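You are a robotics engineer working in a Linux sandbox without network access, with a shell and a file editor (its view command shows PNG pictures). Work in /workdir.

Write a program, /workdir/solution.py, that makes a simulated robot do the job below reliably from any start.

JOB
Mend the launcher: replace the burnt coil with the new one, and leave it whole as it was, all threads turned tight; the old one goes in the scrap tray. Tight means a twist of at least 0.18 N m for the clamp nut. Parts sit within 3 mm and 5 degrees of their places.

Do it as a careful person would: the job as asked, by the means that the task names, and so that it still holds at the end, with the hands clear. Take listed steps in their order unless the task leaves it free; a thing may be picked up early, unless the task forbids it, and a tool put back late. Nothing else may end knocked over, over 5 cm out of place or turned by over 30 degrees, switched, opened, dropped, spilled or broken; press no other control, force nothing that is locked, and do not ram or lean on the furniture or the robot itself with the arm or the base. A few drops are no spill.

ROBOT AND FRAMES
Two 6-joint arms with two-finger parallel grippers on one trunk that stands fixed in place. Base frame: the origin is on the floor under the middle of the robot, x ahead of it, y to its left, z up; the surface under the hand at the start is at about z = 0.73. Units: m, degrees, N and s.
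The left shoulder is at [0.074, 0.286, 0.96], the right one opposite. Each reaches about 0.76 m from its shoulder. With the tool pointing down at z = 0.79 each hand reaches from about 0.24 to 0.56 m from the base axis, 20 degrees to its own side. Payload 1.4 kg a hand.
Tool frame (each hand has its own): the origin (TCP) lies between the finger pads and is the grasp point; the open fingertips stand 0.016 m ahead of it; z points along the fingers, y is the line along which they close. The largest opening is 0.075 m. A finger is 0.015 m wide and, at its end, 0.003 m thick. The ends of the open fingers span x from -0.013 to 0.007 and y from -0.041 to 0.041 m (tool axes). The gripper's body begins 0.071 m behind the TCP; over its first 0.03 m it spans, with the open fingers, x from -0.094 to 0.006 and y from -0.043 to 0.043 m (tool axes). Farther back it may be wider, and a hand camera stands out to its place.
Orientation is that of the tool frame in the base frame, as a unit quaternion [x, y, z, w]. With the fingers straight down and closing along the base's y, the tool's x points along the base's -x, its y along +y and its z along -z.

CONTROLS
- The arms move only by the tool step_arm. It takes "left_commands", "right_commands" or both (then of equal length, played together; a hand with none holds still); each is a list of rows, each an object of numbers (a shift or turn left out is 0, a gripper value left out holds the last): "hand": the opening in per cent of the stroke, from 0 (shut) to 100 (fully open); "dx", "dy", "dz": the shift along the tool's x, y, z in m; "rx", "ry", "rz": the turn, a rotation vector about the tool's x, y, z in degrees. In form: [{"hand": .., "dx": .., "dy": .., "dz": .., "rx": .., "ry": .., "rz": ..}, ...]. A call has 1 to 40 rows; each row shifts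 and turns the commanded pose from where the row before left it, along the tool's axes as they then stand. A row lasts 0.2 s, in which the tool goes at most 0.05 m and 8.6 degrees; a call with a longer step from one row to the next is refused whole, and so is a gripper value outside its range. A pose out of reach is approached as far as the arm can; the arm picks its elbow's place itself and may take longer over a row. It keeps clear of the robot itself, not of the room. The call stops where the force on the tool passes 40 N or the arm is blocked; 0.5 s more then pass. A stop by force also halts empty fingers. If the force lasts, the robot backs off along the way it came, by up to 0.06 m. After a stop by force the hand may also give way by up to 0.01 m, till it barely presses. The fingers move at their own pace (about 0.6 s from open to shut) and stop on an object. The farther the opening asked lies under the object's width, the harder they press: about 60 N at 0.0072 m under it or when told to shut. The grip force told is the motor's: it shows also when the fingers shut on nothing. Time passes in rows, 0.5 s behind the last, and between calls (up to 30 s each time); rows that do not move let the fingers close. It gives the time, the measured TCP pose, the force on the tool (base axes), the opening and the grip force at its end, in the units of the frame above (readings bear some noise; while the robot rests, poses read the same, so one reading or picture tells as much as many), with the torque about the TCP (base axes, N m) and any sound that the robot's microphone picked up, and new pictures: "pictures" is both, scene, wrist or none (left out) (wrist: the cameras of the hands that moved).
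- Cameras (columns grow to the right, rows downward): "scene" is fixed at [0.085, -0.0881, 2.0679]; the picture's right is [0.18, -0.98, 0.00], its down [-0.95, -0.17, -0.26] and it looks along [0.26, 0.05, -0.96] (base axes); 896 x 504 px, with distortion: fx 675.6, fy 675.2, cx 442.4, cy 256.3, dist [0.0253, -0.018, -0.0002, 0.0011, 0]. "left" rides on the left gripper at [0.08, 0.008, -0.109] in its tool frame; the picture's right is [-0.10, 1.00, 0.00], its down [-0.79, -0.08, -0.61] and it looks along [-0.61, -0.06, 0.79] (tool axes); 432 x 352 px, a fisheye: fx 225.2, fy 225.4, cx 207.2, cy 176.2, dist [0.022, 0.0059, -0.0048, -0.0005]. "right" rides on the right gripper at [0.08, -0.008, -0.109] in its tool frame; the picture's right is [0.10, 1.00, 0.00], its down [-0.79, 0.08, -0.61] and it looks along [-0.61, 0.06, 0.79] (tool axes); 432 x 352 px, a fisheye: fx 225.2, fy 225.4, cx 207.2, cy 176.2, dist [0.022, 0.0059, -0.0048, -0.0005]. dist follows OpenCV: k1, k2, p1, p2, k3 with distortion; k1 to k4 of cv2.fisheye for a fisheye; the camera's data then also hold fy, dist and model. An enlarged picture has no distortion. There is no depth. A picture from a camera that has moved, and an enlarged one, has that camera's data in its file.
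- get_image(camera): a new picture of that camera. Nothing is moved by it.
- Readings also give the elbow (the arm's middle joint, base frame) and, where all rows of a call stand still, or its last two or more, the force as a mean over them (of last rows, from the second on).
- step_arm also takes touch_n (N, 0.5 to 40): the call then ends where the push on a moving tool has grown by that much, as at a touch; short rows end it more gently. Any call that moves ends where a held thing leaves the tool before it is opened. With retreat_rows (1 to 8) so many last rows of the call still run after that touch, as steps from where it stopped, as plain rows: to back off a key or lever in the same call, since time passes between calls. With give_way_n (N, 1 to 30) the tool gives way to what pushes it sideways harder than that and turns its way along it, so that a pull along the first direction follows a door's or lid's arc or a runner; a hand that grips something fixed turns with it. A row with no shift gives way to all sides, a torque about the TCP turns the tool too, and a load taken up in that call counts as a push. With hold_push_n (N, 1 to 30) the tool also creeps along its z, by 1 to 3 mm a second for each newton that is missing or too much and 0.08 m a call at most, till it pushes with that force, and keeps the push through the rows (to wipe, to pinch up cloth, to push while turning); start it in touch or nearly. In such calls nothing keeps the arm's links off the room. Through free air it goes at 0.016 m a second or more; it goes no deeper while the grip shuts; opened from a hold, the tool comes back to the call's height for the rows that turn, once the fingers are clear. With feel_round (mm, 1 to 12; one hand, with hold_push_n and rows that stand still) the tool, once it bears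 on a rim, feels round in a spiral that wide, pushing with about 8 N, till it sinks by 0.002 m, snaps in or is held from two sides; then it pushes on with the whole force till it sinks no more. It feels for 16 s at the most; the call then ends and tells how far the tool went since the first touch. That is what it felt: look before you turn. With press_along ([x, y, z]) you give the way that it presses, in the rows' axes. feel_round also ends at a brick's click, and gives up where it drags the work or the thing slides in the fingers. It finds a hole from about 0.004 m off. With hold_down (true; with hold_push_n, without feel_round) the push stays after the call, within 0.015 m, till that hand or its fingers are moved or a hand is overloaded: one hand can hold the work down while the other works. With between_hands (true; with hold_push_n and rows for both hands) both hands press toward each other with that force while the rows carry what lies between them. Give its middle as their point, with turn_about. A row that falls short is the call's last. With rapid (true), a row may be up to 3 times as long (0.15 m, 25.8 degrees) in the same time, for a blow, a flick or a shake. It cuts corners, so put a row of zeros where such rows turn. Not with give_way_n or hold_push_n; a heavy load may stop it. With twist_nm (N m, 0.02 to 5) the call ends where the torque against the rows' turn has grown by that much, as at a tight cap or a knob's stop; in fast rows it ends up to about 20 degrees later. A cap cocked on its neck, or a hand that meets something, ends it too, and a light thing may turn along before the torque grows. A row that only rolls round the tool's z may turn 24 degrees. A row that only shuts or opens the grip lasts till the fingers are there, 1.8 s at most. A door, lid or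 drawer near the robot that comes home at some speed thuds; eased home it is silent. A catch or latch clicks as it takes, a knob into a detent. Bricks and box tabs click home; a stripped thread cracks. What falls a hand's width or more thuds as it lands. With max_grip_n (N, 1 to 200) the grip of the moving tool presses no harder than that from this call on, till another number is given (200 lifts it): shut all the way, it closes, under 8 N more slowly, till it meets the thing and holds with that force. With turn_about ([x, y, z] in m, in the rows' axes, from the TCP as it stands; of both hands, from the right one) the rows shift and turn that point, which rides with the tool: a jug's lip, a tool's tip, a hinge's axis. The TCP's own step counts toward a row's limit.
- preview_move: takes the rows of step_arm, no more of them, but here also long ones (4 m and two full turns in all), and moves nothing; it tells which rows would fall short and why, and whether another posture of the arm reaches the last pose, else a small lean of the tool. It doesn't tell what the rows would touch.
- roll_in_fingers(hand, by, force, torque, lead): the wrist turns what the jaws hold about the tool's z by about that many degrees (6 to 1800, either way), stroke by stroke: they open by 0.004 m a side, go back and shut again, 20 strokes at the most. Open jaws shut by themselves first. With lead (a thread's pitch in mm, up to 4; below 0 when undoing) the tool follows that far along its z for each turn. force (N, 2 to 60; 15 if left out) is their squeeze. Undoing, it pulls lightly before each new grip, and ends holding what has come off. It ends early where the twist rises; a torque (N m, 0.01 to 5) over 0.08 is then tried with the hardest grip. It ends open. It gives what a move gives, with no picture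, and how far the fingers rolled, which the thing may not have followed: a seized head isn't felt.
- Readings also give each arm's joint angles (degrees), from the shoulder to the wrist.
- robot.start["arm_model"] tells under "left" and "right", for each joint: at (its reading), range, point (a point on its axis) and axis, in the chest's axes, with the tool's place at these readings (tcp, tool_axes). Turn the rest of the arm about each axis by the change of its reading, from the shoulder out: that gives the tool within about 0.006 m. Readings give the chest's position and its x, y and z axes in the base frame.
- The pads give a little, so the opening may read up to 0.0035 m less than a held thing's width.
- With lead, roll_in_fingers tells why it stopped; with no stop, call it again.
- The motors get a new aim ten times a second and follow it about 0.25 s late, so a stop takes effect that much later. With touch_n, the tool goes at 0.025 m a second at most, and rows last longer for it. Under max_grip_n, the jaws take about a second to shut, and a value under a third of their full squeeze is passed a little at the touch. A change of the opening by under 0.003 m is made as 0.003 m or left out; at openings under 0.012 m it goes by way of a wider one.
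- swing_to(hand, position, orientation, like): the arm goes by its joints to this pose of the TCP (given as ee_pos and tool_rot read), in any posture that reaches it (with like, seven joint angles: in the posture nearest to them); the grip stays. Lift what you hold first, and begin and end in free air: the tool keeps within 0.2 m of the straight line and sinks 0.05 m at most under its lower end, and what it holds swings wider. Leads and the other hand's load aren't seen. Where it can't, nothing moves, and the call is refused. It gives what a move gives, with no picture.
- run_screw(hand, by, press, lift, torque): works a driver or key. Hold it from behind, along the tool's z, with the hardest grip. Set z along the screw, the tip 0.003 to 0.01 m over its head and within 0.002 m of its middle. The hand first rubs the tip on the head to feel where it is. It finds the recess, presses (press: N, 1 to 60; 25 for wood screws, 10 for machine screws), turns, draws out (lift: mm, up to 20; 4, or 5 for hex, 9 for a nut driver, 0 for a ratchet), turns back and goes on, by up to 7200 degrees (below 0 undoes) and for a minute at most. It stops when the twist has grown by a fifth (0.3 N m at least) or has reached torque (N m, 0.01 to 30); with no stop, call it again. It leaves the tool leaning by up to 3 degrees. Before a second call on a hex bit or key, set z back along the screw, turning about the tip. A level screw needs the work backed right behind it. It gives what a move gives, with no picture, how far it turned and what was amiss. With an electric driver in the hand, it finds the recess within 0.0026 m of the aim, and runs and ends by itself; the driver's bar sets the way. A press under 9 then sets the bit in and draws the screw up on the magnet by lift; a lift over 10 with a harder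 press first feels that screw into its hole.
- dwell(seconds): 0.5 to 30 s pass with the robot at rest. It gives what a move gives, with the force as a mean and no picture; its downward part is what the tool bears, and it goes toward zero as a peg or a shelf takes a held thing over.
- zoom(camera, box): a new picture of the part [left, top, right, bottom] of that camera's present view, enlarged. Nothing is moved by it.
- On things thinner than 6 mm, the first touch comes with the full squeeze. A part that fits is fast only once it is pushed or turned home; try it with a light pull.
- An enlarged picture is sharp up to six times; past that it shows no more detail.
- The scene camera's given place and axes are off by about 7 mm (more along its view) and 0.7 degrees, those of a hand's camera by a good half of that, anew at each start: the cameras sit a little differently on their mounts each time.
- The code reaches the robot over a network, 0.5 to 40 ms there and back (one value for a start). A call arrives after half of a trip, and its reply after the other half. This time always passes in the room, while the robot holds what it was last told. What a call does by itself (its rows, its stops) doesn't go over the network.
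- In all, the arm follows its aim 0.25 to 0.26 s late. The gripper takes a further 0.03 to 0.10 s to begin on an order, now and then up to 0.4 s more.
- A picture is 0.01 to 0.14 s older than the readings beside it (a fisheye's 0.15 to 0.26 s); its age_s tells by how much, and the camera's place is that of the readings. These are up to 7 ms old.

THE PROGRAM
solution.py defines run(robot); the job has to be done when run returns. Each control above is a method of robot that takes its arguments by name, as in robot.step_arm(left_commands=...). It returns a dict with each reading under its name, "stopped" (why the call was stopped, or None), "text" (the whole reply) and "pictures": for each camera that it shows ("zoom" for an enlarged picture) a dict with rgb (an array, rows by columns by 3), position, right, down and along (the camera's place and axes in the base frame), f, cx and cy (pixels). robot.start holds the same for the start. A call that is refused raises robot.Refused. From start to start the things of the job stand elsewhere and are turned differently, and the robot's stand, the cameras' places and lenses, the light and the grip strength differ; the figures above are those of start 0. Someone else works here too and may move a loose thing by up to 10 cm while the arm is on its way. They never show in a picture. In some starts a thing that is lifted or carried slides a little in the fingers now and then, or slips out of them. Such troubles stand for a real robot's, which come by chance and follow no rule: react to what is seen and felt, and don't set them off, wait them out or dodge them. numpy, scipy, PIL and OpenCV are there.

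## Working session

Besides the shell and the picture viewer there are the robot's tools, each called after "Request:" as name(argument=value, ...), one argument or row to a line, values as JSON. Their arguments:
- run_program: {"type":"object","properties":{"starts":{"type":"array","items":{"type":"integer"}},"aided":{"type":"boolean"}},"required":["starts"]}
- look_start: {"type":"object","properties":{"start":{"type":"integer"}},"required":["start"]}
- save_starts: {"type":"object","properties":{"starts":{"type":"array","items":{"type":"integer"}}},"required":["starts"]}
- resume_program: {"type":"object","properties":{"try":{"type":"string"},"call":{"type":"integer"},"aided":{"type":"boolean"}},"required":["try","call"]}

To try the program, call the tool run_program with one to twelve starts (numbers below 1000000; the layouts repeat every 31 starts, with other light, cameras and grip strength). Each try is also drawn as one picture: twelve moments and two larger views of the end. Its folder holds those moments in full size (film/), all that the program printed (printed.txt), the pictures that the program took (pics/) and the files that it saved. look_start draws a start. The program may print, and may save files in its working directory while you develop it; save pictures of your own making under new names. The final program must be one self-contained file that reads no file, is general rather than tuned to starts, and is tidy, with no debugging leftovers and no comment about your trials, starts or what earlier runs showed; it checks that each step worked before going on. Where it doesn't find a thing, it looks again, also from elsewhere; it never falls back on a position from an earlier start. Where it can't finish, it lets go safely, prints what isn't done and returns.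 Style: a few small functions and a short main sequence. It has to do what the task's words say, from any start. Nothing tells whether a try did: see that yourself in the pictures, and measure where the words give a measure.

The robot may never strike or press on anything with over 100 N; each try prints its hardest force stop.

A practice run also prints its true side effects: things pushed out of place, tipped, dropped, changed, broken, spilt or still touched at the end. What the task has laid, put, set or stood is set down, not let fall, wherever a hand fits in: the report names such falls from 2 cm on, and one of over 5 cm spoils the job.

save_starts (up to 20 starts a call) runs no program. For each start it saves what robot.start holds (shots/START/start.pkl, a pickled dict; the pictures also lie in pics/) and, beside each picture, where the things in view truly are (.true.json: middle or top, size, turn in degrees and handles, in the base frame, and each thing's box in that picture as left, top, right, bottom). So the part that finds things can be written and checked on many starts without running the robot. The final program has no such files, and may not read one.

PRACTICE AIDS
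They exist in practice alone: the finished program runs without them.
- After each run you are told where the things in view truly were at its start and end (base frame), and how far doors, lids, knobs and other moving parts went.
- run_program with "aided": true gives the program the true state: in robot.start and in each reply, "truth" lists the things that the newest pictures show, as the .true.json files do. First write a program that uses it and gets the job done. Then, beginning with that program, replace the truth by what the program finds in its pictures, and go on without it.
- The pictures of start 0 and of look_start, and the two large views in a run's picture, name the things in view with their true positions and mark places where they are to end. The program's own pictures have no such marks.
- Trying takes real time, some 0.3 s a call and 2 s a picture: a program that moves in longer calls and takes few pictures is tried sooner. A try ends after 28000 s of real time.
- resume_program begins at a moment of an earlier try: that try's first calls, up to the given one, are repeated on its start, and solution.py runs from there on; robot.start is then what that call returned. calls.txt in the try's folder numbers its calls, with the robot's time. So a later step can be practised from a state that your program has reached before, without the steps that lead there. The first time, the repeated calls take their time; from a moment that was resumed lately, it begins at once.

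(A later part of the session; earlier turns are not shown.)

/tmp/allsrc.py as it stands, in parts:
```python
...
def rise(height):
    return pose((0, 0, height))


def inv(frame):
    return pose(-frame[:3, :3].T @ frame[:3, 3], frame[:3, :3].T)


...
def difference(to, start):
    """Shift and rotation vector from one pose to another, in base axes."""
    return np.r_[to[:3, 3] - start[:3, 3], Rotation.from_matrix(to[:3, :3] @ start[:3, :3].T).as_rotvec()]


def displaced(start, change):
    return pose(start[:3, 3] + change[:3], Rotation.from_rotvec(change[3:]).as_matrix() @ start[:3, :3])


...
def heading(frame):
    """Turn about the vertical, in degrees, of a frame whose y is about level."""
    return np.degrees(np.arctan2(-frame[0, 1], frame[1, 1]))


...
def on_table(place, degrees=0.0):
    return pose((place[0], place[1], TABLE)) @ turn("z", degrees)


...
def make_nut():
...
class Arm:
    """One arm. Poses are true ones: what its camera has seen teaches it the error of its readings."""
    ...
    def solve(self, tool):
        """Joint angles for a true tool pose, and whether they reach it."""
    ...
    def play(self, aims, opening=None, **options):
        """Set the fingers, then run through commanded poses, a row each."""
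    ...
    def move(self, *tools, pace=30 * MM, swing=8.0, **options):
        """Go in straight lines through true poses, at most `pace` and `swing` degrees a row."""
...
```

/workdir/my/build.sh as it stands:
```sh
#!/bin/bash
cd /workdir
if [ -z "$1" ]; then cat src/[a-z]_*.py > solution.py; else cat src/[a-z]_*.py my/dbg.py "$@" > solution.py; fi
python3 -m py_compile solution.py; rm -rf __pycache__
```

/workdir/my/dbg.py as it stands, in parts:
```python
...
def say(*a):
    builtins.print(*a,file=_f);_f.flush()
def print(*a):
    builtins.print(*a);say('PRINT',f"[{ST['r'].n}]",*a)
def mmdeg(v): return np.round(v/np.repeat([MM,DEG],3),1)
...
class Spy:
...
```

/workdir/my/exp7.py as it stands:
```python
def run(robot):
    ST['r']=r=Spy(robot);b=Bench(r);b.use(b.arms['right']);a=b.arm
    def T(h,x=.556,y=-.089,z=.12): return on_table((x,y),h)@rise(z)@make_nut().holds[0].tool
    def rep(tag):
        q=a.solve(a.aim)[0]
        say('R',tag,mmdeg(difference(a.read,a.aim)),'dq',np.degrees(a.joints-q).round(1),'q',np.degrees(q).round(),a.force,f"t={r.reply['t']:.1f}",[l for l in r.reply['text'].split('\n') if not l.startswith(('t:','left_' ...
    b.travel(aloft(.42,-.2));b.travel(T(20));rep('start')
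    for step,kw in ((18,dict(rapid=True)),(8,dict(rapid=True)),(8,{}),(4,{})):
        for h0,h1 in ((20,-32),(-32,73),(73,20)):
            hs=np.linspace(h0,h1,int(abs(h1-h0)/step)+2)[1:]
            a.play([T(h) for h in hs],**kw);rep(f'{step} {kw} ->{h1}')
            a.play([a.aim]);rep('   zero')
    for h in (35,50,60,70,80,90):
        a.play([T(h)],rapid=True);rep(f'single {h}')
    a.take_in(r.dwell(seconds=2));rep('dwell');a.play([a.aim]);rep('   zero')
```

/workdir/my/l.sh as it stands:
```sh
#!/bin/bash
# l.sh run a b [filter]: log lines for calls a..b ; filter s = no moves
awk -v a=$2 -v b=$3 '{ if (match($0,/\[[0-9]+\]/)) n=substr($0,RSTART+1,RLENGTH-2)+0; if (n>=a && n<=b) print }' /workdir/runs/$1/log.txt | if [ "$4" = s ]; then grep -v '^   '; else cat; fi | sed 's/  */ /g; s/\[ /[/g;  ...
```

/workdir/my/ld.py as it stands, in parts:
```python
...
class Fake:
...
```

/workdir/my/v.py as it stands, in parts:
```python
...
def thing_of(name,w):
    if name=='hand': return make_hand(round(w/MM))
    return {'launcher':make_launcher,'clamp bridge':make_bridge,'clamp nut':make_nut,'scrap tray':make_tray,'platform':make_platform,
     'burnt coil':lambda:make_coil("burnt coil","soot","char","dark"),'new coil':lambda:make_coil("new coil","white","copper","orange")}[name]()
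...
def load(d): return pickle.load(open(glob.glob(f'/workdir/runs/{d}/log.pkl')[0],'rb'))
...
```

```bash
cd /workdir; grep "^R" runs/017_start15/log.txt | sed 's/  */ /g; s/\[ /[/g; s/ \]/]/g' | cut -c1-260
```

```text
R start [-2.9 -1.9 1.1 -0.3 0.3 -0.4] dq [0.1 -0.5 0.5 0.4 0.3 0.2] q [23. 50. 60. 45. 91. 3.] [-3.5 -1.8 -0.2] t=8.4 ["right joints allow a turn about the tool's z of: [110.0, -120.0]"]
R 18 {'rapid': True} ->-32 [0.9 0.2 3.5 0.5 -0.4 0.1] dq [-0.1 -0.5 0.2 -0.4 -0.3 -0.3] q [26. 61. 39. 66. 111. 56.] [-1.6 -2. 0.2] t=9.5 ["right joints allow a turn about the tool's z of: [60.0, -20.0]"]
R zero [-0.1 -0. 2.4 0.4 -0.3 0.3] dq [-0.1 -0.5 0.4 -0.4 -0.3 -0.3] q [26. 61. 39. 66. 111. 56.] [0.7 1.1 1.4] t=10.2 ["right joints allow a turn about the tool's z of: [60.0, -20.0]"]
R 18 {'rapid': True} ->73 [1.7 1.1 3.5 0. -0.7 -0.2] dq [0.2 -0.1 -0.3 -0.1 0.3 0.3] q [20. 59. 44. 62. 70. -50.] [-1.3 0.1 0.4] t=12.1 ["right joints allow a turn about the tool's z of: [40.0, -60.0]"]
R zero [1. 0.9 2.3 -0. -0.4 -0.2] dq [0.2 -0.2 -0.1 -0.2 0.3 0.3] q [20. 59. 44. 62. 70. -50.] [-0.1 0.6 1.4] t=12.8 ["right joints allow a turn about the tool's z of: [40.0, -60.0]"]
R 18 {'rapid': True} ->20 [-0.5 0.4 -1.9 -0.1 0.1 0.3] dq [0.1 0.2 -0.1 -0. 0. -0.2] q [23. 50. 60. 45. 91. 3.] [5.8 2.8 0.4] t=13.9 ["right joints allow a turn about the tool's z of: [110.0, -120.0]"]
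R zero [-0.7 0.1 -2.2 -0.1 0.1 0.1] dq [0.1 0.2 0.1 -0.1 0. -0.2] q [23. 50. 60. 45. 91. 3.] [3. 1.4 0.1] t=14.6 ["right joints allow a turn about the tool's z of: [110.0, -120.0]"]
R 8 {'rapid': True} ->-32 [-0.4 1.7 2.1 0.1 -0.3 0.] dq [0.2 0.1 -0.5 0.2 0.1 0.] q [26. 61. 39. 66. 111. 56.] [1.1 0.4 0.2] t=16.6 ["right joints allow a turn about the tool's z of: [60.0, -20.0]"]
R zero [-0.5 1.8 1.8 0.1 -0.2 0.] dq [0.2 0.1 -0.5 0.2 0.1 0.] q [26. 61. 39. 66. 111. 56.] [-0.1 1.2 1.1] t=17.4 ["right joints allow a turn about the tool's z of: [60.0, -20.0]"]
R 8 {'rapid': True} ->73 [-0.8 -0.5 1. -0.3 -0.2 -0.2] dq [0.2 -0.5 0.8 -0.3 0.5 0.2] q [20. 59. 44. 62. 70. -50.] [3.2 1.3 0.9] t=21.0 ["right joints allow a turn about the tool's z of: [170.0, -60.0]"]
R zero [-1.1 -0.6 0.6 -0.3 -0.2 -0.2] dq [0.2 -0.5 0.8 -0.3 0.5 0.2] q [20. 59. 44. 62. 70. -50.] [1.1 1. 0.3] t=21.7 ["right joints allow a turn about the tool's z of: [170.0, -60.0]"]
R 8 {'rapid': True} ->20 [-2. -0.8 -1.7 0.2 0.1 0.5] dq [-0. -0.2 0.8 -0.4 -0.5 -0.5] q [23. 50. 60. 45. 91. 3.] [5.3 0.7 0.] t=23.7 ["right joints allow a turn about the tool's z of: [110.0, -120.0]"]
R zero [-2.1 -0.8 -1.9 0.1 0.3 0.5] dq [-0. -0.2 0.8 -0.3 -0.5 -0.5] q [23. 50. 60. 45. 91. 3.] [3.4 1.7 -0.7] t=24.4 ["right joints allow a turn about the tool's z of: [110.0, -120.0]"]
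R 8 {} ->-32 [-0.8 0.9 1.7 0.3 -0.1 0.3] dq [-0. -0.5 0.5 -0.3 -0.3 -0.2] q [26. 61. 39. 66. 111. 56.] [-3.6 -2.4 -0.1] t=26.4 ["right joints allow a turn about the tool's z of: [60.0, -20.0]"]
R zero [-0.7 0.6 1.5 0.4 -0.1 0.1] dq [-0. -0.5 0.5 -0.4 -0.3 -0.2] q [26. 61. 39. 66. 111. 56.] [-0.6 -0.9 1.5] t=27.1 ["right joints allow a turn about the tool's z of: [60.0, -20.0]"]
R 8 {} ->73 [-0.3 -0.7 1.3 -0.1 -0.2 -0.1] dq [-0. -0.2 0.2 -0. 0.2 0.1] q [20. 59. 44. 62. 70. -50.] [-5.8 -2.3 -0.7] t=30.8 ["right joints allow a turn about the tool's z of: [170.0, -60.0]"]
R zero [-0.4 -0.7 1.5 -0.2 -0.1 -0.2] dq [-0. -0.2 0.1 -0. 0.2 0.1] q [20. 59. 44. 62. 70. -50.] [-3.4 -1. -0.2] t=31.5 ["right joints allow a turn about the tool's z of: [170.0, -60.0]"]
R 8 {} ->20 [-2.1 -0.7 -1.4 -0.1 0.1 0.4] dq [0.1 -0.4 1.1 -0.5 -0.2 -0.4] q [23. 50. 60. 45. 91. 3.] [5.3 2.2 0.4] t=33.6 ["right joints allow a turn about the tool's z of: [110.0, -120.0]"]
R zero [-2.3 -0.8 -1.8 -0.1 0.2 0.4] dq [0.1 -0.4 1.1 -0.5 -0.2 -0.4] q [23. 50. 60. 45. 91. 3.] [3.1 1.8 -0.1] t=34.3 ["right joints allow a turn about the tool's z of: [110.0, -120.0]"]
R 4 {} ->-32 [-0.9 -0.7 1.2 0.3 -0.3 0.5] dq [-0. -1.1 1.8 -1.2 -0.2 -0.5] q [26. 61. 39. 66. 111. 56.] [1.7 0.1 -0.3] t=37.7 ["right joints allow a turn about the tool's z of: [60.0, -20.0]"]
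R zero [-1. -1. 1. 0.2 -0.1 0.4] dq [-0.1 -1.1 1.9 -1.3 -0.2 -0.5] q [26. 61. 39. 66. 111. 56.] [1.1 -0.6 0.1] t=38.5 ["right joints allow a turn about the tool's z of: [60.0, -20.0]"]
R 4 {} ->73 [-1.1 -2.6 1.4 -0. -0.4 -0.3] dq [-0.1 -1.2 2.1 -1.2 0.1 0.1] q [20. 59. 44. 62. 70. -50.] [-6.3 -1. -1.4] t=44.7 ["right joints allow a turn about the tool's z of: [170.0, -60.0]"]
R zero [-1. -2.6 1.4 -0. -0.4 -0.3] dq [-0.1 -1.2 2.1 -1.2 0.1 0.1] q [20. 59. 44. 62. 70. -50.] [-4.2 -0.6 0.] t=45.4 ["right joints allow a turn about the tool's z of: [170.0, -60.0]"]
R 4 {} ->20 [-2.5 -2.2 -1.5 -0.1 0.1 0.2] dq [-0.1 -0.6 1.4 -0.6 -0.1 -0.4] q [23. 50. 60. 45. 91. 3.] [-1.8 -0.8 -0.6] t=48.9 ["right joints allow a turn about the tool's z of: [110.0, -120.0]"]
R zero [-2.4 -2.2 -1.3 -0. 0.1 0.2] dq [-0.1 -0.7 1.4 -0.6 -0.1 -0.4] q [23. 50. 60. 45. 91. 3.] [-0.6 0.1 -1.2] t=49.6 ["right joints allow a turn about the tool's z of: [110.0, -120.0]"]
R single 35 [-0.8 -1.5 1.1 0. -0.4 -0.2] dq [-0. -0.8 1.3 -0.8 0.2 0.1] q [22. 50. 59. 46. 85. -12.] [1.3 1.1 0.5] t=50.3 ["right joints allow a turn about the tool's z of: [130.0, -110.0]"]
R single 50 [-0.7 -1.3 1.3 -0. -0.5 -0.3] dq [0. -0.8 1.2 -0.9 0.3 0.2] q [21. 52. 56. 50. 78. -26.] [-6.8 -1.9 -0.2] t=51.0 ["right joints allow a turn about the tool's z of: [150.0, -90.0]"]
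R single 60 [-1.3 -1.5 1.3 -0.1 -0.6 -0.4] dq [0.1 -1.4 2.3 -1.5 0.5 0.2] q [21. 54. 52. 54. 74. -37.] [-0.1 1. 0.9] t=51.8 ["right joints allow a turn about the tool's z of: [160.0, -80.0]"]
R single 70 [-2.9 -1.9 -1.1 -0.2 0.1 -0.3] dq [-0.1 -0.9 2. -0.9 0.1 0.2] q [20. 57. 46. 60. 71. -47.] [4.5 0.5 0.6] t=52.7 ["right joints allow a turn about the tool's z of: [170.0, -70.0]"]
R single 80 [-0.5 -1.8 3. -0.3 -0.3 -0.4] dq [0. -0.8 0.8 -0.3 0.5 0.3] q [20. 62. 37. 68. 69. -58.] [-3.4 -1.4 0.3] t=53.4 ["right joints allow a turn about the tool's z of: [20.0, -60.0]"]
R single 90 [-5. -3.1 -2.8 -0.8 0.6 -0.4] dq [-0. -3.3 7.2 -3.1 0.6 0.4] q [20. 71. 18. 82. 67. -69.] [4.8 2.2 -0.2] t=54.1 ["right joints allow a turn about the tool's z of: [0.0, -40.0]"]
R dwell [-4.2 -2.7 -2.3 -0.7 0.4 -0.4] dq [-0. -3.5 7.5 -3.5 0.6 0.4] q [20. 71. 18. 82. 67. -69.] [5.1 2.4 0.4] t=54.1 ["right joints allow a turn about the tool's z of: [0.0, -40.0]"]
R zero [-4.2 -2.7 -2.3 -0.7 0.4 -0.4] dq [-0. -3.5 7.5 -3.5 0.6 0.4] q [20. 71. 18. 82. 67. -69.] [4. 1.3 -0.3] t=57.4 ["right joints allow a turn about the tool's z of: [0.0, -40.0]"]
```

```bash
cd /workdir; W=260 my/l.sh 016_start15 140 156 | grep -v "see\["| sed 's/ g=/ g/'; echo; W=260 my/l.sh 016_start5 312 322 | sed 's/ \[(\[.*//'; echo;  W=300 my/l.sh 016_start10 275 283 | sed 's/ \[(\[.*//'
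```

```text
 [140] r t=177 n=1 p=[553.8 -91.4 101.8] h=11 lag=[-0.3 -3.3 0.5 0.3 0.2 0.2] f=[-6.7 -3.2 0.2] m=[0.02 0.02 0.05] w=39.2 g0.0 
 [141] r t=178 n=1 p=[554.3 -90.3 98.3] h=11 lag=[-0. -2.8 0.9 0.4 0.3 0.4] f=[-2.9 -0.5 0.5] m=[-0.01 0.03 -0.01] w=39.2 g0.2 
 [142] r t=178 n=1 p=[553.3 -90.1 93.4] h=11 lag=[-0.9 -3. -0. 0.1 0. 0.2] f=[2.1 0.4 1.] m=[0.04 0.08 0.] w=39.2 g0.0 
 [143] r t=179 n=1 p=[554.4 -89.2 90.9] h=11 lag=[-0.2 -2.2 1.5 0.1 -0.2 0.2] f=[0.2 0. 0.9] m=[-0.02 0.01 0.01] w=39.2 g0.0 
 [144] r t=180 n=1 p=[555.3 -89.6 86.6] h=11 lag=[0.9 -2.1 1.2 -0.2 -0.1 0.1] f=[1.3 1. 0.2] m=[-0.03 0.03 -0.02] w=39.2 g0.1 
 [145] r t=181 n=1 p=[553. -90.4 81.9] h=11 lag=[-0.7 -2.9 -1.5 -0.1 0.4 0.] f=[-4.8 -1.1 0.8] m=[-0.02 0.03 0.01] w=39.2 g0.0 
 [146] r t=182 n=3 p=[555.9 -89.1 86.4] h=-32 lag=[1.3 -1.4 1.5 0.4 -0.2 0.4] f=[4.5 2. 0.7] m=[0.01 0.02 0.] w=39.2 g0.0 
 [147] r t=183 n=1 p=[555.1 -87.4 84.7] h=-32 lag=[1.5 -1.1 1.1 0.2 -0.1 0.3] f=[0.8 1.1 0.9] m=[0.01 0.04 0.03] w=39.2 g0.0 
raised[147] clamp nut [557.9 -89.2 77.9] h=-4 tilt=0.0
 -> raised -0.13
 [151] r t=187 n=6 p=[548. -96.4 73.4] h=73 lag=[-8.5 -4.7 -10.5 -1.4 2.3 -0.2] f=[5.3 4.2 -2.3] m=[-0.06 0.07 -0.06] w=26.2 g33.5 
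 [152] r t=189 n=6 p=[556.7 -89.5 86.3] h=-32 lag=[1.2 -1.5 1.1 0.3 -0.3 0.2] f=[4.3 3.1 -0.9] m=[0. 0.06 0.05] w=40.2 g0.1 
 [153] r t=190 n=1 p=[554.8 -88.5 84.1] h=-32 lag=[0.9 -2.2 0. 0.2 -0.1 0.1] f=[-5.7 -3.3 0.] m=[0. 0. 0.05] w=40.2 g0.2 
 [154] r t=192 n=6 p=[548.1 -96.6 73.7] h=73 lag=[-8.5 -4.9 -10.5 -1.4 2.4 -0.3] f=[-2. 0. -1.7] m=[-0.04 0.02 -0.04] w=26.2 g33.1 
 [155] r t=194 n=6 p=[556.5 -89.5 86.2] h=-32 lag=[1. -1.6 0.8 0.2 0. 0.1] f=[6. 1.8 -1.4] m=[-0.03 0.05 0.04] w=40.2 g0.0 
 [156] r t=195 n=1 p=[553.7 -88. 82.7] h=-32 lag=[-0.3 -1.9 -1.9 -0.1 0.4 0.2] f=[0.1 -0.5 -2.1] m=[0.03 0.04 0.05] w=40.2 g0.0 

 [312] r t=390 n=0 p=[559.4 -218.2 55.] h=0 lag=[-1.3 1.7 1.2 -0.2 0.3 -0.3] f=[-3.7 0.4 0.4] m=[0.1 -0.06 0.03] w=43.9 g=37.2 
 [313] r t=392 n=5 p=[554.9 -217.3 69.7] h=1 lag=[-4.4 1. -5.3 -0.2 0.7 0.2] f=[-1. -0.3 -3.7] m=[-0.02 -0.01 0.] w=43.9 g=37.6 
bring[313] [510.7 77.1 30.4] h=20 tilt=0.0
 [314] r t=396 n=16 p=[502.8 76.8 79.7] h=20 lag=[-4.5 0.7 -1.9 -0.1 0.7 0.2] f=[-2.8 -1.6 -1.5] m=[0.04 0. -0.03] w=43.6 g=37.0 
 see[316] burnt coil 0.79 g=5 d=[0.4 0.3 -2.7 0.4 -1. 0.] at [506.2 78. 55.4] h=20 tilt=0.4 f=646 0.2s
 see[317] scrap tray 0.72 g=1 d=[3.4 -1.9 -4.4 1.3 -0.7 -0.3] at [514.1 75.3 -0.6] h=58 tilt=0.9 f=349 0.3s
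PRINT [317] Trying again: the burnt coil cannot be put down as it lies in the fingers.
back_off[317]
 [318] r t=398 n=3 p=[503.1 76.8 79.9] h=20 lag=[-4.2 0.7 -1.7 -0.1 0.7 0.2] f=[-1.8 -1.4 -1.4] m=[0.05 0.05 0.02] w=43.6 g=36.9 
 [319] r t=400 n=3 p=[498.8 74.4 83.3] h=20 lag=[-4.3 -2.3 -21.7 -0.6 0.6 0.] f=[3. 3. -2.7] m=[-0.01 0.03 0.] w=43.6 g=36.6 right hand out of reach, approached as far as the arm can: row 2 (row 2: the arm can't take that pose from this posture; short by 0.009
 see[321] burnt coil 0.80 g=5 d=[0. 0. 0.1 -0. 0. 0.] at [501.7 75.3 58.8] h=20 tilt=0.5 f=654 0.2s
bring[321] [507. 68.2 26.] h=45 tilt=0.0
 [322] r t=403 n=6 p=[506.2 64.7 80.6] h=44 lag=[1.4 -1.3 0. -0. -0.1 -0.7] f=[6. 3.8 -2.7] m=[-0.02 0.02 -0.03] w=43.6 g=37.5 

 [275] r t=353 n=5 p=[451. -60.3 70.2] h=2 lag=[-1.4 0.3 -4.7 -0.6 1. 0.2] f=[0.2 -0.4 -3.3] m=[0.01 -0.03 0.01] w=43.8 g=37.8 
bring[275] [453.6 190.5 22.] h=45 tilt=0.0
 [276] r t=356 n=12 p=[451.7 186.2 94.5] h=44 lag=[1.4 -2.3 21.6 0.3 0.3 -0.8] f=[-1.6 -1.9 -1.] m=[0.05 0. -0.02] w=43.8 g=37.5 right hand out of reach, approached as far as the arm can: row 11 (row 11: the arm is stretched; short by 0.004 m and 1.0 degrees)
PRINT [276] Trying again: the right arm: out of reach.
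back_off[276]
 [277] r t=357 n=3 p=[450. 184.3 91.9] h=44 lag=[-1.7 -1.7 -2.7 -0.5 0.4 -0.1] f=[-1.6 -1.1 -1.1] m=[0.06 -0.04 0.] w=43.8 g=37.5 
 [278] r t=358 n=3 p=[447.5 181.6 105.7] h=44 lag=[-2.3 -2.5 -11.1 -0.2 0.2 0.1] f=[0.3 -0.6 -2.6] m=[0.02 -0.01 -0.01] w=43.8 g=37.3 right hand out of reach, approached as far as the arm can: row 3 (row 3: the arm is stretched; short by 0.008 m and 0.0 degrees)
 see[280] burnt coil 0.71 g=5 d=[0.1 -0. -0.4 -0.5 0.3 -0.2] at [450.7 184.5 84.1] h=44 tilt=1.6 f=643 0.5s
bring[280] [453.6 190.5 22.] h=45 tilt=0.0
 [281] r t=362 n=4 p=[450.1 185.4 74.8] h=45 lag=[-0.1 -1.7 1.6 -0.2 0. -0.2] f=[2. 2.8 -1.6] m=[0.04 0.05 -0.05] w=43.8 g=38.0 
 see[283] burnt coil 0.77 g=5 d=[-0.3 -0.3 -0.4 -0.1 0.2 0.1] at [453.2 188.4 53.2] h=45 tilt=0.4 f=643 0.2s
```

```bash
cd /workdir/my; python3 - <<'E'
from v import *
L=[e for e in load('016_start15') if e['kind']=='see' and e['name']=='launcher']
a=Arm(Fake(15),'right')
for e in L:
    if 120<e['n']<152:
        T=e['pose']@inv(e['mount']);print(e['n'],np.degrees(e['q']).round(),heading(T).round(),mmdeg(difference(T,e['read'])),e['truth'])
e=[e for e in L if e['n']==149][0];T=e['pose']@inv(e['mount']);err=difference(T,e['read'])
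open('exp7.py','w').write(f'''
def run(robot):
    robot.start.update(arm_model={Fake(15).start['arm_model']!r})
    robot.start['pictures']={{s:dict(position=[0,0,0],right=[1,0,0],down=[0,1,0],along=[0,0,1]) for s in ('left','right')}}
    ST['r']=r=Spy(robot);a=Arm(r,'right');err=np.array({err.tolist()})
    def T(h,z=.072): return displaced(on_table((.5579,-.0892),h)@rise(z)@make_nut().holds[0].tool,-err)
    def rep(tag):
        q=a.solve(a.aim)[0]
        say('R',tag,mmdeg(difference(a.read,a.aim)),'dq',np.degrees(a.joints-q).round(1),'q',np.degrees(q).round(),a.force,f"t={{r.reply['t']:.1f}}",[l[40:] for l in r.reply['text'].split('\\n') if not l.startswith(('t:','left_','right_','chest','stopped'))])
    def sw(h0,h1,step,**kw):
        a.play([T(h) for h in np.linspace(h0,h1,int(abs(h1-h0)/step)+2)[1:]],**kw);rep(f'{{step}} {{list(kw.values())}} ->{{h1}}')
        a.play([a.aim]);rep('   zero')
    sw(-32,73,20,rapid=True);sw(73,-32,20,rapid=True)
    for step,kw in ((20,dict(rapid=True)),(13,dict(rapid=True)),(8,dict(rapid=True)),(8,{{}})):
        sw(-32,73,step,opening=0,max_grip_n=25,**kw);sw(73,-32,20,opening=.04,rapid=True)
''')
E
cd ..; my/build.sh my/exp7.py; sed -n 147,152p runs/016_start15/calls.txt
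```

```text
124 [ 27.  28. 123.   6.  92.  10.] 17.0 [-1.7 -6.6  5.3 -1.  -3.1 -0.4] [([0.51, -0.07, 0.768], -90.0, 0)]
127 [ 27.  68.  32.  69. 110.  56.] -32.0 [ -0.2 -12.1   3.5  -0.5  -1.7  -0.4] [([0.51, -0.07, 0.768], -90.0, 0)]
130 [ 21.  71.  24.  72.  69. -49.] 73.0 [  0.  -12.9   2.5   0.2  -4.2   0. ] [([0.51, -0.07, 0.768], -90.0, 0)]
134 [24. 57. 49. 52. 93. 12.] 11.0 [ -0.6 -14.8   4.7  -1.   -3.1  -0.2] [([0.51, -0.07, 0.768], -90.0, 0)]
138 [24. 57. 54. 47. 93. 13.] 11.0 [ -0.1 -16.2   3.8  -1.1  -3.1  -0.4] [([0.51, -0.07, 0.768], -90.0, 0)]
149 [ 27.  70.  33.  65. 110.  56.] -32.0 [ -2.9 -14.6   2.4  -0.7  -1.7  -0.2] [([0.51, -0.07, 0.768], -90.0, 0)]
147 182.6 s step_arm
148 183.6 s dwell
149 183.6 s zoom
150 184.0 s zoom
151 186.7 s step_arm
152 188.9 s step_arm
```

Request:
resume_program(
  try="016_start15",
  call=148,
  aided=true,
)

```text
start 15: the program ran to its end; ended at 218 s after 20 calls; force stops 0; side effects: none; picture: runs/018_start15/film.png
truly, at the start (base frame, m): new coil middle [0.283, 0.26, 0.754], turned -115.0 degrees; clamp bridge middle [0.51, -0.07, 0.802], turned -90.0 degrees; clamp nut middle [0.464, -0.07, 0.804], turned -90.0 degrees; clamp nut middle [0.556, -0.07, 0.804], turned -90.0 degrees; burnt coil middle [0.51, -0.07, 0.765], turned -90.0 degrees; scrap tray top [0.333, -0.015, 0.736], turned 78.0 degrees; scrap tray middle [0.333, -0.015, 0.746], turned 78.0 degrees; launcher base middle [0.51, -0.07, 0.768], turned -90.0 degrees; blue plug middle [0.292, 0.349, 0.738], turned 179.0 degrees; red plug middle [0.335, 0.364, 0.738], turned 179.0 degrees; yellow plug middle [0.251, 0.367, 0.738], turned 1.0 degrees; can capacitor middle [0.562, -0.403, 0.767], turned -120.0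 degrees
truly, at the end (base frame, m): new coil middle [0.283, 0.26, 0.754], turned -115.0 degrees; clamp bridge middle [0.511, -0.069, 0.802], turned -90.0 degrees; clamp nut middle [0.391, -0.125, 0.741], turned -68.0 degrees; clamp nut middle [0.556, -0.07, 0.805], turned -36.0 degrees; burnt coil middle [0.51, -0.07, 0.765], turned -90.0 degrees; scrap tray top [0.333, -0.015, 0.736], turned 78.0 degrees; launcher base middle [0.51, -0.07, 0.768], turned -90.0 degrees; scrap tray middle [0.333, -0.015, 0.746], turned 78.0 degrees; yellow plug middle [0.251, 0.367, 0.738], turned 1.0 degrees; blue plug middle [0.292, 0.349, 0.738], turned 179.0 degrees; leaflet middle [0.79, 0.048, 0.863], turned -101.0 degrees; red plug middle [0.335, 0.364, 0.738], turned 179.0 degrees; black plug middle [0.38, 0.509, 0.738], turned 1.0 degrees; can capacitor middle [0.562, -0.403, 0.767], turned -120.0 degrees; can capacitor middle [0.648, -0.407, 0.767], turned -50.0 degrees; can capacitor middle [0.562, -0.479, 0.767], turned -65.0 degrees
```

```bash
cd /workdir; grep "^R" runs/018*/log.txt | sed 's/  */ /g; s/\[ /[/g; s/ \]/]/g' | cut -c1-260
```

```text
R 20 [True] ->73 [0.4 1. 2.6 0. -0.5 -0.6] dq [0.2 -0.8 1. -1. 0.4 0.7] q [21. 66. 41. 58. 69. -49.] [-1.5 -0.2 1.5] t=185.4 ["'s z of: [40.0, -70.0]"]
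R zero [-0.7 0.7 0.9 -0. -0.3 -0.5] dq [0.2 -0.8 1.3 -1. 0.3 0.7] q [21. 66. 41. 58. 69. -49.] [0.2 0.7 0.9] t=186.1 ["'s z of: [40.0, -70.0]"]
R 20 [True] ->-32 [0. -0.3 0.8 0.4 -0.4 -0.] dq [-0.1 -1.1 2. -1.4 -0.1 -0.] q [27. 69. 35. 64. 110. 56.] [1.4 1.9 -0.9] t=187.8 ["'s z of: [60.0, -10.0]"]
R zero [-1.2 -0.5 -0.4 0.2 -0.1 0.] dq [-0.1 -1.1 2.2 -1.4 -0.1 -0.] q [27. 69. 35. 64. 110. 56.] [2.1 1.3 0.7] t=188.5 ["'s z of: [60.0, -10.0]"]
R 20 [0, 25, True] ->73 [-7. -1.3 -2.7 -0.4 2. -1.1] dq [0.1 0.3 -0.3 1.5 -0.1 1.2] q [21. 66. 41. 58. 69. -49.] [-0.3 0.5 0.4] t=191.3 ["'s z of: [40.0, -70.0]"]
R zero [-4.9 -0.4 -0.9 -0.1 1.5 -1.1] dq [0.1 0.2 -0.3 1. -0.1 1.2] q [21. 66. 41. 58. 69. -49.] [5.9 1. 3.6] t=192.0 ["'s z of: [40.0, -70.0]"]
R 20 [0.04, True] ->-32 [0. 0.2 0.7 0.1 -0.1 -0.1] dq [0. 0.1 -0.3 0.2 -0. 0.2] q [27. 69. 35. 64. 110. 56.] [-1.9 -0.3 0.2] t=194.2 ["'s z of: [60.0, -10.0]"]
R zero [-0.5 0. 0.2 0. 0.1 -0.2] dq [0. -0. -0.1 0.2 -0. 0.2] q [27. 69. 35. 64. 110. 56.] [2. 1.9 1.3] t=194.9 ["'s z of: [60.0, -10.0]"]
R 13 [0, 25, True] ->73 [-4.6 -0. 0. 0.1 1.4 -1.3] dq [0.1 -0.1 0. 0.7 -0.2 1.5] q [21. 66. 41. 58. 69. -49.] [1.1 0.3 1.2] t=198.3 ["'s z of: [30.0, -70.0]"]
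R zero [-4.2 -0.2 -0.1 0.1 1.3 -1.3] dq [-0. 0. -0.2 0.8 -0.2 1.4] q [21. 66. 41. 58. 69. -49.] [-3.2 -0.7 0.5] t=199.0 ["'s z of: [30.0, -70.0]"]
R 20 [0.04, True] ->-32 [0.4 -1.5 -0.6 0.1 0.3 -0.2] dq [-0.3 0.5 -0.8 0.5 -0.2 -0.] q [27. 69. 35. 64. 110. 56.] [-4.9 -3.3 -1.] t=201.4 ["'s z of: [60.0, -10.0]"]
R zero [1.1 -1.2 0.5 0.3 0.1 -0.1] dq [-0.3 0.5 -1.1 0.5 -0.2 -0.] q [27. 69. 35. 64. 110. 56.] [1.6 0.2 1.3] t=202.1 ["'s z of: [60.0, -10.0]"]
R 8 [0, 25, True] ->73 [-3.8 0.5 -2. 0.2 1.1 -1.3] dq [0.1 -0.3 0.9 -0.3 -0.1 1.6] q [21. 66. 41. 58. 69. -49.] [-5.6 -1.9 -0.2] t=206.5 ["'s z of: [30.0, -70.0]"]
R zero [-3.7 0.4 -1.9 0.2 1.1 -1.4] dq [0.1 -0.3 0.9 -0.4 -0.1 1.6] q [21. 66. 41. 58. 69. -49.] [-2.2 -1.3 -1.4] t=207.2 ["'s z of: [30.0, -70.0]"]
R 20 [0.04, True] ->-32 [-0.6 -0.9 -1.1 0.2 0.2 0.2] dq [-0.2 -0.4 1.1 -0.8 -0.2 -0.3] q [27. 69. 35. 64. 110. 56.] [5.1 3. -0.2] t=209.4 ["'s z of: [60.0, -10.0]"]
R zero [-0.6 -1. -1.6 0.1 0.2 0.1] dq [-0.2 -0.3 1. -0.7 -0.2 -0.1] q [27. 69. 35. 64. 110. 56.] [-0.8 -0.7 0.2] t=210.1 ["'s z of: [60.0, -10.0]"]
R 8 [0, 25] ->73 [-4.5 -0.5 -1.1 0.1 1.1 -1.4] dq [-0. -0.7 1.5 -0.5 -0.1 1.6] q [21. 66. 41. 58. 69. -49.] [1.4 0.3 0.6] t=214.5 ["'s z of: [30.0, -70.0]"]
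R zero [-4.5 -0.3 -1.3 0.1 1.1 -1.4] dq [0.1 -0.6 1.4 -0.5 -0.1 1.6] q [21. 66. 41. 58. 69. -49.] [-3.8 -0.8 0.1] t=215.2 ["'s z of: [30.0, -70.0]"]
R 20 [0.04, True] ->-32 [-1.2 -1.7 -1.1 -0.1 0.3 0.1] dq [-0.1 -0. 0.3 0. -0. -0.1] q [27. 69. 35. 64. 110. 56.] [2.2 2. 0.4] t=217.4 ["'s z of: [60.0, -10.0]"]
R zero [-2. -2.1 -1.8 -0.1 0.5 0.] dq [-0.1 -0.1 0.6 0. -0.1 -0.1] q [27. 69. 35. 64. 110. 56.] [3.7 1.7 0.9] t=218.1 ["'s z of: [60.0, -10.0]"]
```

```bash
cd /workdir/my; cat > cr.py <<'E'
import re,sys,glob
for f in sorted(glob.glob(f'/workdir/runs/{sys.argv[1]}/log.txt')):
    cur='';last=None;out=[];k=0
    for l in open(f):
        if l.startswith('persist'):
            k+=1;cur=f'{k}{l.split()[1]}'
        m=re.match(r'\s+see\[(\d+)\] launcher .*\[\(\[(\S+), (\S+), \S+\], (\S+),',l)
        if m:
            p=tuple(round(float(x)*s) for x,s in zip(m.groups()[1:],(1e3,1e3,1)))
            if last is None: p0=p
            elif p!=last:
                e=(cur,m[1],tuple(a-b for a,b in zip(p,p0)))
                if out and out[-1][0]==cur and len(sys.argv)<3: out[-1]=e
                else: out.append(e)
            last=p
    print(f.split('/')[-2],' '.join(f'{c}[{n}]{d}'.replace(' ','') for c,n,d in out))
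E
python3 cr.py '016_*'; python3 cr.py 016_start8 1
```

```text
016_start0 8run_down[520](0,0,-1) 9run_down[617](0,0,-1)
016_start10 8run_down[565](-2,-2,-2) 9run_down[680](-7,1,-5) 10tighten[715](-7,1,-6)
016_start15 3take_off[259](1,-1,-1)
016_start17 
016_start19 9run_down[614](-1,0,0) 11tighten[684](0,0,0)
016_start2 9run_down[587](-2,0,-1) 11tighten[656](-3,0,-2)
016_start24 3take_off[162](-1,0,0) 4set_aside[282](-1,-1,0) 6install[445](-1,0,0) 8run_down[616](0,-1,0)
016_start27 8run_down[559](-1,-1,-1) 9run_down[667](-7,-3,0)
016_start30 
016_start4 2take_off[96](-2,-1,1) 3take_off[407](60,19,-10)
016_start5 
016_start8 8run_down[575](-3,-2,-2) 9run_down[689](-17,-2,-2) 10tighten[735](-25,-2,-7) 11tighten[772](-27,-3,-8)
016_start8 8run_down[566](-1,0,0) 8run_down[575](-3,-2,-2) 9run_down[639](-6,-3,-1) 9run_down[653](-12,-3,-1) 9run_down[682](-15,-3,-1) 9run_down[689](-17,-2,-2) 10tighten[735](-25,-2,-7) 11tighten[772](-27,-3,-8)
```

```bash
cd /workdir; W=150 my/l.sh 016_start8 620 655 | grep -v "see\[\|^raised"| sed 's/ t=[0-9]*//; s/ g=.*//'; echo; W=150 my/l.sh 016_start8 722 736 | grep -v "see\[\|^raised"| sed 's/ t=[0-9]*//; s/ g=.*//'; python3 - <<'E'
import re,sys,numpy as np
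for s in (8,24,10,0):
  L=open(f'/workdir/runs/016_start{s}/log.txt').read().split('\n');o=[]
  for l in L:
    m=re.match(r'\s+\[(\d+)\] r t=\d+ n=(\d+) p=\[(.*?)\] h=(\S+) lag=\[(.*?)\] f=\[(.*?)\].* w=(\S+)',l)
    if m: o.append(np.array(m[5].split(),float))
  o=np.array(o);print(s,' '.join(str(np.median(c,axis=0)[:3].round().astype(int)) for c in np.array_split(o,12)))
E
```

```text
 [622] r n=5 p=[460.7 -61.6 90.1] h=-69 lag=[-0.9 0.6 3.6 0. -1.1 0.5] f=[-3.2 -3.9 -1.9] m=[-0.07 0.03 0.08] w=26.4
 [623] r n=9 p=[457.5 -69.3 95.1] h=100 lag=[-6. 0. 4.7 -0. -0.6 -0.5] f=[-3.9 -0.9 -0.4] m=[-0.04 -0.04 -0.04] w=40.4
 [624] r n=1 p=[462.8 -68.9 92.6] h=100 lag=[-5.1 0.2 5.5 -0.1 -0.4 -0.2] f=[-3.6 -1. -0.5] m=[-0.02 -0.04 -0.04] w=40.4
 -> raised 6.05
 [628] r n=9 p=[460.2 -63. 91.6] h=-69 lag=[-1.7 -0.8 3.4 -0.2 -1.2 0.8] f=[-1.3 -3.5 0.3] m=[-0.22 0.36 0.1] w=26.4
 [629] r n=9 p=[458.4 -68.9 95.2] h=100 lag=[-5.5 0.7 5. -0. -0.5 -0.4] f=[-3.4 -1.2 -1.1] m=[0.02 -0.03 -0.03] w=40.0
 [630] r n=1 p=[463.1 -69.5 91.2] h=100 lag=[-4.9 0.4 4.8 -0. -0.5 -0.3] f=[-3.8 -1.3 0.7] m=[-0.03 -0.04 -0.06] w=40.0
 [631] r n=9 p=[458. -64. 89.3] h=-69 lag=[-3.9 -1.8 1.6 -0.5 -0.8 0.7] f=[-2.5 -4.1 -1.] m=[-0.08 0.29 0.09] w=26.4
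 [632] r n=9 p=[457.7 -68.9 94.2] h=100 lag=[-6.2 0.7 4.5 0. -0.2 -0.4] f=[-3.5 -1.6 0.5] m=[-0.04 -0.02 -0.06] w=40.0
 [633] r n=1 p=[462.8 -69. 91.2] h=100 lag=[-5.7 0.9 4.8 -0.1 -0.3 -0.3] f=[-3.7 -1.1 0.7] m=[-0.02 -0.05 -0.04] w=40.0
 [634] r n=9 p=[458.7 -64.8 90.2] h=-69 lag=[-3.3 -2.6 2.9 -0.9 -0.9 0.2] f=[2.7 -1.7 0.8] m=[-0.15 0.18 0.08] w=26.4
 [635] r n=9 p=[458.6 -68.8 94.6] h=100 lag=[-5.3 0.7 5.4 -0. -0.6 -0.3] f=[-1.9 -1.3 -0.9] m=[0.02 -0.04 0.01] w=40.0
 [636] r n=1 p=[462.3 -69.4 90.4] h=100 lag=[-5.5 0.5 5.2 -0. -0.6 -0.1] f=[-3.7 -0.4 0.5] m=[-0.01 -0.03 -0.03] w=40.0
 [637] r n=1 p=[463.3 -68.8 89.4] h=100 lag=[-5.7 1.2 5. -0.1 -0.7 0.] f=[-3.2 -1.1 0.6] m=[-0.03 -0.03 0.02] w=40.0
 -> raised 4.86
 [641] r n=9 p=[454.9 -64.6 89.5] h=-69 lag=[-7.1 -2.4 0.4 -0.9 -0. 0.3] f=[-2. -6.6 -7.1] m=[0.03 0.13 0.07] w=26.0
 [642] r n=9 p=[458.6 -68.5 93.9] h=100 lag=[-5.3 1.1 4.8 -0.3 -0.4 -0.3] f=[-4.2 -1.4 -0.5] m=[-0.04 -0.05 -0.05] w=40.0
 [643] r n=1 p=[461.4 -69.3 89.8] h=100 lag=[-6.4 1. 4.3 -0.2 -0.4 -0.3] f=[-2.7 -0.8 0.4] m=[-0.02 -0.01 -0.05] w=40.0
 [644] r n=1 p=[463.5 -69.8 90.] h=100 lag=[-6.2 0.6 5.1 -0.4 -0.3 -0.5] f=[-3.3 -0.6 0.6] m=[-0.05 -0.03 -0.02] w=40.0
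 [645] r n=9 p=[453.5 -62.5 89.4] h=-70 lag=[-8.4 -0.1 0.8 -0.3 0.4 0.2] f=[-4.2 -5.5 -7.4] m=[0.12 0.1 0.1] w=26.4
 [646] r n=9 p=[457.8 -68.2 94.3] h=100 lag=[-6.1 1.4 5.7 -0.2 -0.5 -0.3] f=[-4.1 -2.6 0.6] m=[0.04 -0.01 -0.03] w=40.4
 [647] r n=1 p=[462.5 -69.5 89.3] h=100 lag=[-5.9 1. 5. -0.2 -0.5 -0.3] f=[-5. -0.3 2.] m=[-0.03 -0.03 -0.02] w=40.4
 [648] r n=9 p=[453. -61.4 89.9] h=-70 lag=[-8.9 1. 1.8 0.4 0.5 0.2] f=[-1.8 -2.2 -8.3] m=[0.03 0.08 0.06] w=26.4
 [649] r n=9 p=[458.6 -68.3 93.8] h=100 lag=[-5.3 1.3 5.8 0.1 -0.4 -0.3] f=[-4. -1.1 0.7] m=[-0.01 0. -0.01] w=40.4
 [650] r n=1 p=[462. -69.3 89.3] h=100 lag=[-5.8 1.1 5.5 -0.2 -0.5 -0.4] f=[-4.2 -0.8 0.3] m=[-0.03 0.02 -0.01] w=40.4
 [651] r n=1 p=[462.8 -69.4 88.2] h=100 lag=[-6.4 1.2 5.3 -0.1 -0.5 -0.4] f=[-3.9 -1.4 0.1] m=[-0.01 0. -0.04] w=40.4
 -> raised 3.52
 [655] r n=9 p=[454.6 -61. 88.8] h=-69 lag=[-7.2 1.2 1.1 0.3 -0. 0.4] f=[-3.6 -6.1 -8.3] m=[0.06 0.05 0.12] w=26.0

 [722] r n=1 p=[461.8 -68.7 85.3] h=55 lag=[-5.4 0.2 5. -0.3 -0.4 -0.2] f=[-1.6 -0.2 0.4] m=[-0.03 -0.03 0.01] w=39.6
 [723] r n=1 p=[461.6 -68.4 85.1] h=55 lag=[-5. 0.6 5.2 -0.3 -0.4 -0.2] f=[0.4 0.9 1.1] m=[-0.03 -0.02 -0.04] w=39.6
 [724] r n=1 p=[459.8 -69.6 83.4] h=55 lag=[-6.3 -0.3 3.7 -0.3 -0.1 -0.1] f=[3.2 1.4 -0.2] m=[-0.04 -0.04 -0.01] w=39.6
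 [725] r n=1 p=[459.8 -68.7 83.9] h=55 lag=[-7.2 0. 3.1 -0.2 -0. 0.1] f=[0.8 1.3 -0.1] m=[-0.02 0.02 0.] w=39.6
 [726] r n=1 p=[460.4 -68.1 84.4] h=55 lag=[-7.5 0.7 3. -0.1 -0. 0.2] f=[-0.1 0. -0.5] m=[0. 0.01 0.03] w=39.6
 [727] r n=0 p=[459.9 -67.9 84.1] h=55 lag=[-8. 0.9 2.7 -0.1 -0. 0.2] f=[1.6 1.4 0.2] m=[0. 0.13 0.03] w=26.0
 [728] r n=1 p=[456.8 -67. 85.] h=54 lag=[-4. 1.9 0.3 0.1 -0.5 1.6] f=[6.2 1.3 -3.7] m=[0.26 0.27 0.25] w=26.0
 [729] r n=1 p=[454.7 -66.6 85.] h=51 lag=[-6. 2.2 0.3 0.1 -0.8 2.] f=[6.2 3.6 -5.3] m=[-0.03 0.19 0.34] w=26.0
 [730] r n=1 p=[453.5 -65.8 84.7] h=49 lag=[-7.1 3. -0.1 -0.2 -0.3 2.6] f=[0.9 0.3 -6.9] m=[0.07 -0.11 0.36] w=26.0
 [731] r n=1 p=[453.5 -66.1 84.7] h=47 lag=[-7. 2.4 -0. -0.1 -0.3 3.5] f=[5.1 3.4 -5.4] m=[-0.25 -0.18 0.42] w=26.0
 [732] r n=1 p=[452.5 -65.4 84.7] h=44 lag=[-7.8 3. -0.1 -0.1 -0.2 3.6] f=[4.3 3.6 -4.2] m=[-0.24 -0.19 0.49] w=26.0
 [733] r n=0 p=[453. -66.4 87.2] h=41 lag=[-7.3 2. 2.5 -0.1 0. 0.8] f=[0.7 0.6 -0.9] m=[0.04 0. 0.06] w=40.0
 -> raised 0.63
8 [0 0 1] [-2 -1  2] [-2 -1  3] [-4  0  3] [-4  0  3] [-8 -1  2] [-5 -1  4] [-5  0  5] [-5  1  5] [-6  1  5] [-6  1  5] [-6  1  5]
24 [0 0 0] [-1 -4 -1] [ 0 -4 -2] [ 0 -6 -2] [ 0 -6 -2] [ 0 -7 -1] [-1 -7 -3] [ 0 -7 -2] [ 2 -6 -2] [ 2 -5 -3] [ 3 -5 -3] [ 2 -4 -2]
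10 [0 0 1] [1 2 0] [ 0  2 -1] [1 2 0] [1 2 0] [2 2 2] [2 2 3] [3 3 4] [4 4 5] [3 3 5] [4 2 4] [4 2 4]
0 [0 0 1] [ 1  1 -1] [0 0 0] [0 0 1] [-1 -1  1] [-3 -1  1] [-1  0  2] [0 1 2] [0 1 1] [1 1 0] [ 2  2 -1] [ 1  2 -1]
```

```bash
cd /workdir
grep PRINT runs/016_start30/log.txt | head -3 | cut -c1-60; W=175 my/l.sh 016_start30 275 312 | sed 's/ t=[0-9]*//; s/ g=[0-9.]* *$//; s/ m=\[[^]]*\]//'
```

```text
PRINT [290] Trying again: the place for the burnt coil has c
PRINT [301] Trying again: the burnt coil did not go down int
PRINT [311] Trying again: the burnt coil did not go down int
 [275] r n=1 p=[453.4 -119.4 76.9] h=0 lag=[-1.4 1.9 1.3 0.1 0.2 0.7] f=[-0.1 0.3 2.] w=58.2
 see[277] launcher 0.94 g=1 d=[0.2 -0.1 0.1 -0. -0.1 -0.1] at [458.7 -121.5 0.1] h=-0 tilt=0.1 f=211 0.2s [([0.46, -0.12, 0.768], -90.0, 0)]
 see[278] burnt coil 0.82 g=1 d=[0.2 0. 0.3 0. 0.5 -0.1] at [458.7 -121.3 33.8] h=-0 tilt=0.5 f=642 0.1s [([0.46, -0.12, 0.765], -90.0, 0)]
 [279] r n=1 p=[454.3 -120.7 73.3] h=-0 lag=[-1.4 2. 1.7 0. 0.1 0.5] f=[-0.7 0.3 0.5] w=58.2
 [280] r n=1 p=[453.8 -120.9 69.] h=-0 lag=[-2.1 2.1 1.4 -0. 0.3 0.4] f=[-1.3 -0.6 0.8] w=58.2
 [281] r n=1 p=[454.3 -120.8 65.7] h=-1 lag=[-2. 2.4 2. -0.1 0.3 0.2] f=[-1.7 -0.6 2.4] w=58.2
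 [282] r n=1 p=[454.8 -121.7 60.6] h=-1 lag=[-1.8 1.8 0.9 0. 0.1 0.1] f=[1. 0.8 0.6] w=58.2
 [283] r n=1 p=[455.2 -121.5 57.1] h=-1 lag=[-1.3 1.8 1.3 -0.1 0.1 -0.] f=[-1.7 -0.6 0.6] w=58.2
 [284] r n=1 p=[455.4 -121.7 56.1] h=-1 lag=[-0.9 1.6 1.7 -0. 0.1 -0.1] f=[-0.7 0.3 0.5] w=58.2
grasp[284] burnt coil 
 [285] r n=0 p=[455.2 -121.3 55.8] h=-0 lag=[-1.1 2. 1.4 -0. 0.1 -0.] f=[1.4 0.6 1.6] w=43.8
 [286] r n=5 p=[451.6 -120.5 72.5] h=-0 lag=[-3.6 0.7 -3.3 -0.3 0.7 0.3] f=[0.2 0.1 -3.4] w=43.8
bring[286] [277.4 11.2 14.] h=-45 tilt=0.0
 [287] r n=26 p=[278.7 8.5 68.] h=135 lag=[-1.1 -0.3 1.8 -0.6 -0.1 -0.3] f=[-0.2 -0.2 -0.2] w=43.8
 see[289] burnt coil 0.81 g=5 d=[-0.1 -0.1 0.4 0.1 0.1 -0.1] at [276.4 10.5 46.2] h=135 tilt=0.5 f=639 0.2s [([0.279, 0.009, 0.776], 45.0, 1)]
 see[290] scrap tray 0.80 g=1 d=[-27.4 -2.2 -6.4 6.8 2.4 0.4] at [250.1 8.9 -19.1] h=19 tilt=0.4 f=345 0.1s [([0.266, 0.011, 0.746], -71.0, 0)]
PRINT [290] Trying again: the place for the burnt coil has changed.
back_off[290]
 [291] r n=3 p=[278.5 8.3 67.9] h=135 lag=[-1.3 -0.5 1.7 -0.6 -0.1 -0.2] f=[-0.1 0.2 -1.5] w=43.8
 [292] r n=4 p=[277.6 9. 90.8] h=135 lag=[-0.9 0.7 -2.1 -0.2 0.1 -0.1] f=[1.3 -1.1 -4.] w=43.8
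 see[294] burnt coil 0.77 g=5 d=[-0. 0.1 0. -0.1 -0.1 -0.] at [275.4 11.1 69.1] h=135 tilt=0.8 f=639 0.2s [([0.278, 0.009, 0.798], 45.0, 1)]
bring[294] [250.1 8.9 7.5] h=-45 tilt=0.0
 [295] r n=4 p=[251.7 6.8 61.] h=135 lag=[-0.7 0.2 1.7 -0.1 -0.2 0.4] f=[0.5 -0.8 -0.6] w=43.8
 see[297] burnt coil 0.78 g=5 d=[-0.1 0. 0.1 0.1 0.1 -0.1] at [249.3 9.1 39.4] h=135 tilt=0.0 f=639 0.2s [([0.252, 0.007, 0.769], 46.0, 1)]
 see[298] scrap tray 0.72 g=1 d=[5.1 0.6 1.9 0.3 -0.3 -0.2] at [255.2 9.5 -17.2] h=19 tilt=0.8 f=341 0.3s [([0.266, 0.011, 0.746], -71.0, 0)]
 [299] r n=3 p=[255.3 7.5 50.8] h=135 lag=[-1.9 0.5 3.8 -0.2 0.4 0.] f=[1.6 0.4 6.8] w=43.8
 [300] r n=1 p=[255.6 7. 50.1] h=135 lag=[-3.1 0.4 5.1 -0.1 0.8 -0.] f=[1.2 -0.2 8.1] w=43.8
 [301] r n=1 p=[255.5 6.9 49.4] h=135 lag=[-3.9 0.3 6.4 -0.2 1.2 -0.1] f=[-2.4 -3.9 14.9] w=43.8
PRINT [301] Trying again: the burnt coil did not go down into its place.
back_off[301]
 [302] r n=3 p=[255.4 7. 49.6] h=135 lag=[-4. 0.4 6.6 -0.2 1.2 -0.1] f=[-2.6 -2.4 13.4] w=43.8
 [303] r n=5 p=[254.1 7.7 73.5] h=135 lag=[-1.3 0.7 -1.1 -0.3 -0.3 0.4] f=[0.7 0.2 -4.4] w=43.8
 see[305] burnt coil 0.80 g=5 d=[0.1 0.1 0.2 0. 0. 0.] at [251.9 10.1 52.1] h=135 tilt=0.1 f=640 0.2s [([0.254, 0.008, 0.781], 45.0, 1)]
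bring[305] [255.2 9.5 9.4] h=-45 tilt=0.0
 [306] r n=3 p=[255.9 8.1 62.6] h=135 lag=[-1.6 0.9 1.6 -0.2 0.4 -0.1] f=[0.8 0.7 -1.8] w=43.8
 see[308] burnt coil 0.77 g=5 d=[-0. -0.1 -0.1 0.1 0.1 -0.1] at [253.5 10.3 40.9] h=135 tilt=0.5 f=640 0.2s [([0.255, 0.009, 0.77], 45.0, 1)]
 see[309] scrap tray 0.81 g=1 d=[1.1 -1.1 -0.1 0.1 0.1 -0.2] at [256.3 8.4 -17.3] h=19 tilt=0.8 f=339 0.1s [([0.266, 0.011, 0.746], -71.0, 0)]
 [310] r n=3 p=[257.3 6.7 50.7] h=135 lag=[-1.3 0.6 3.8 -0.2 0.5 -0.1] f=[-0.7 -1. 5.7] w=43.8
 [311] r n=1 p=[257. 6.9 50.2] h=135 lag=[-2.6 1.3 5.3 -0.1 1. 0.] f=[-0.8 -0.9 9.6] w=43.8
PRINT [311] Trying again: the burnt coil did not go down into its place.
back_off[311]
 [312] r n=3 p=[257. 7. 50.3] h=135 lag=[-2.6 1.4 5.4 -0. 1. -0.] f=[0.5 -0.5 9.4] w=43.8
```

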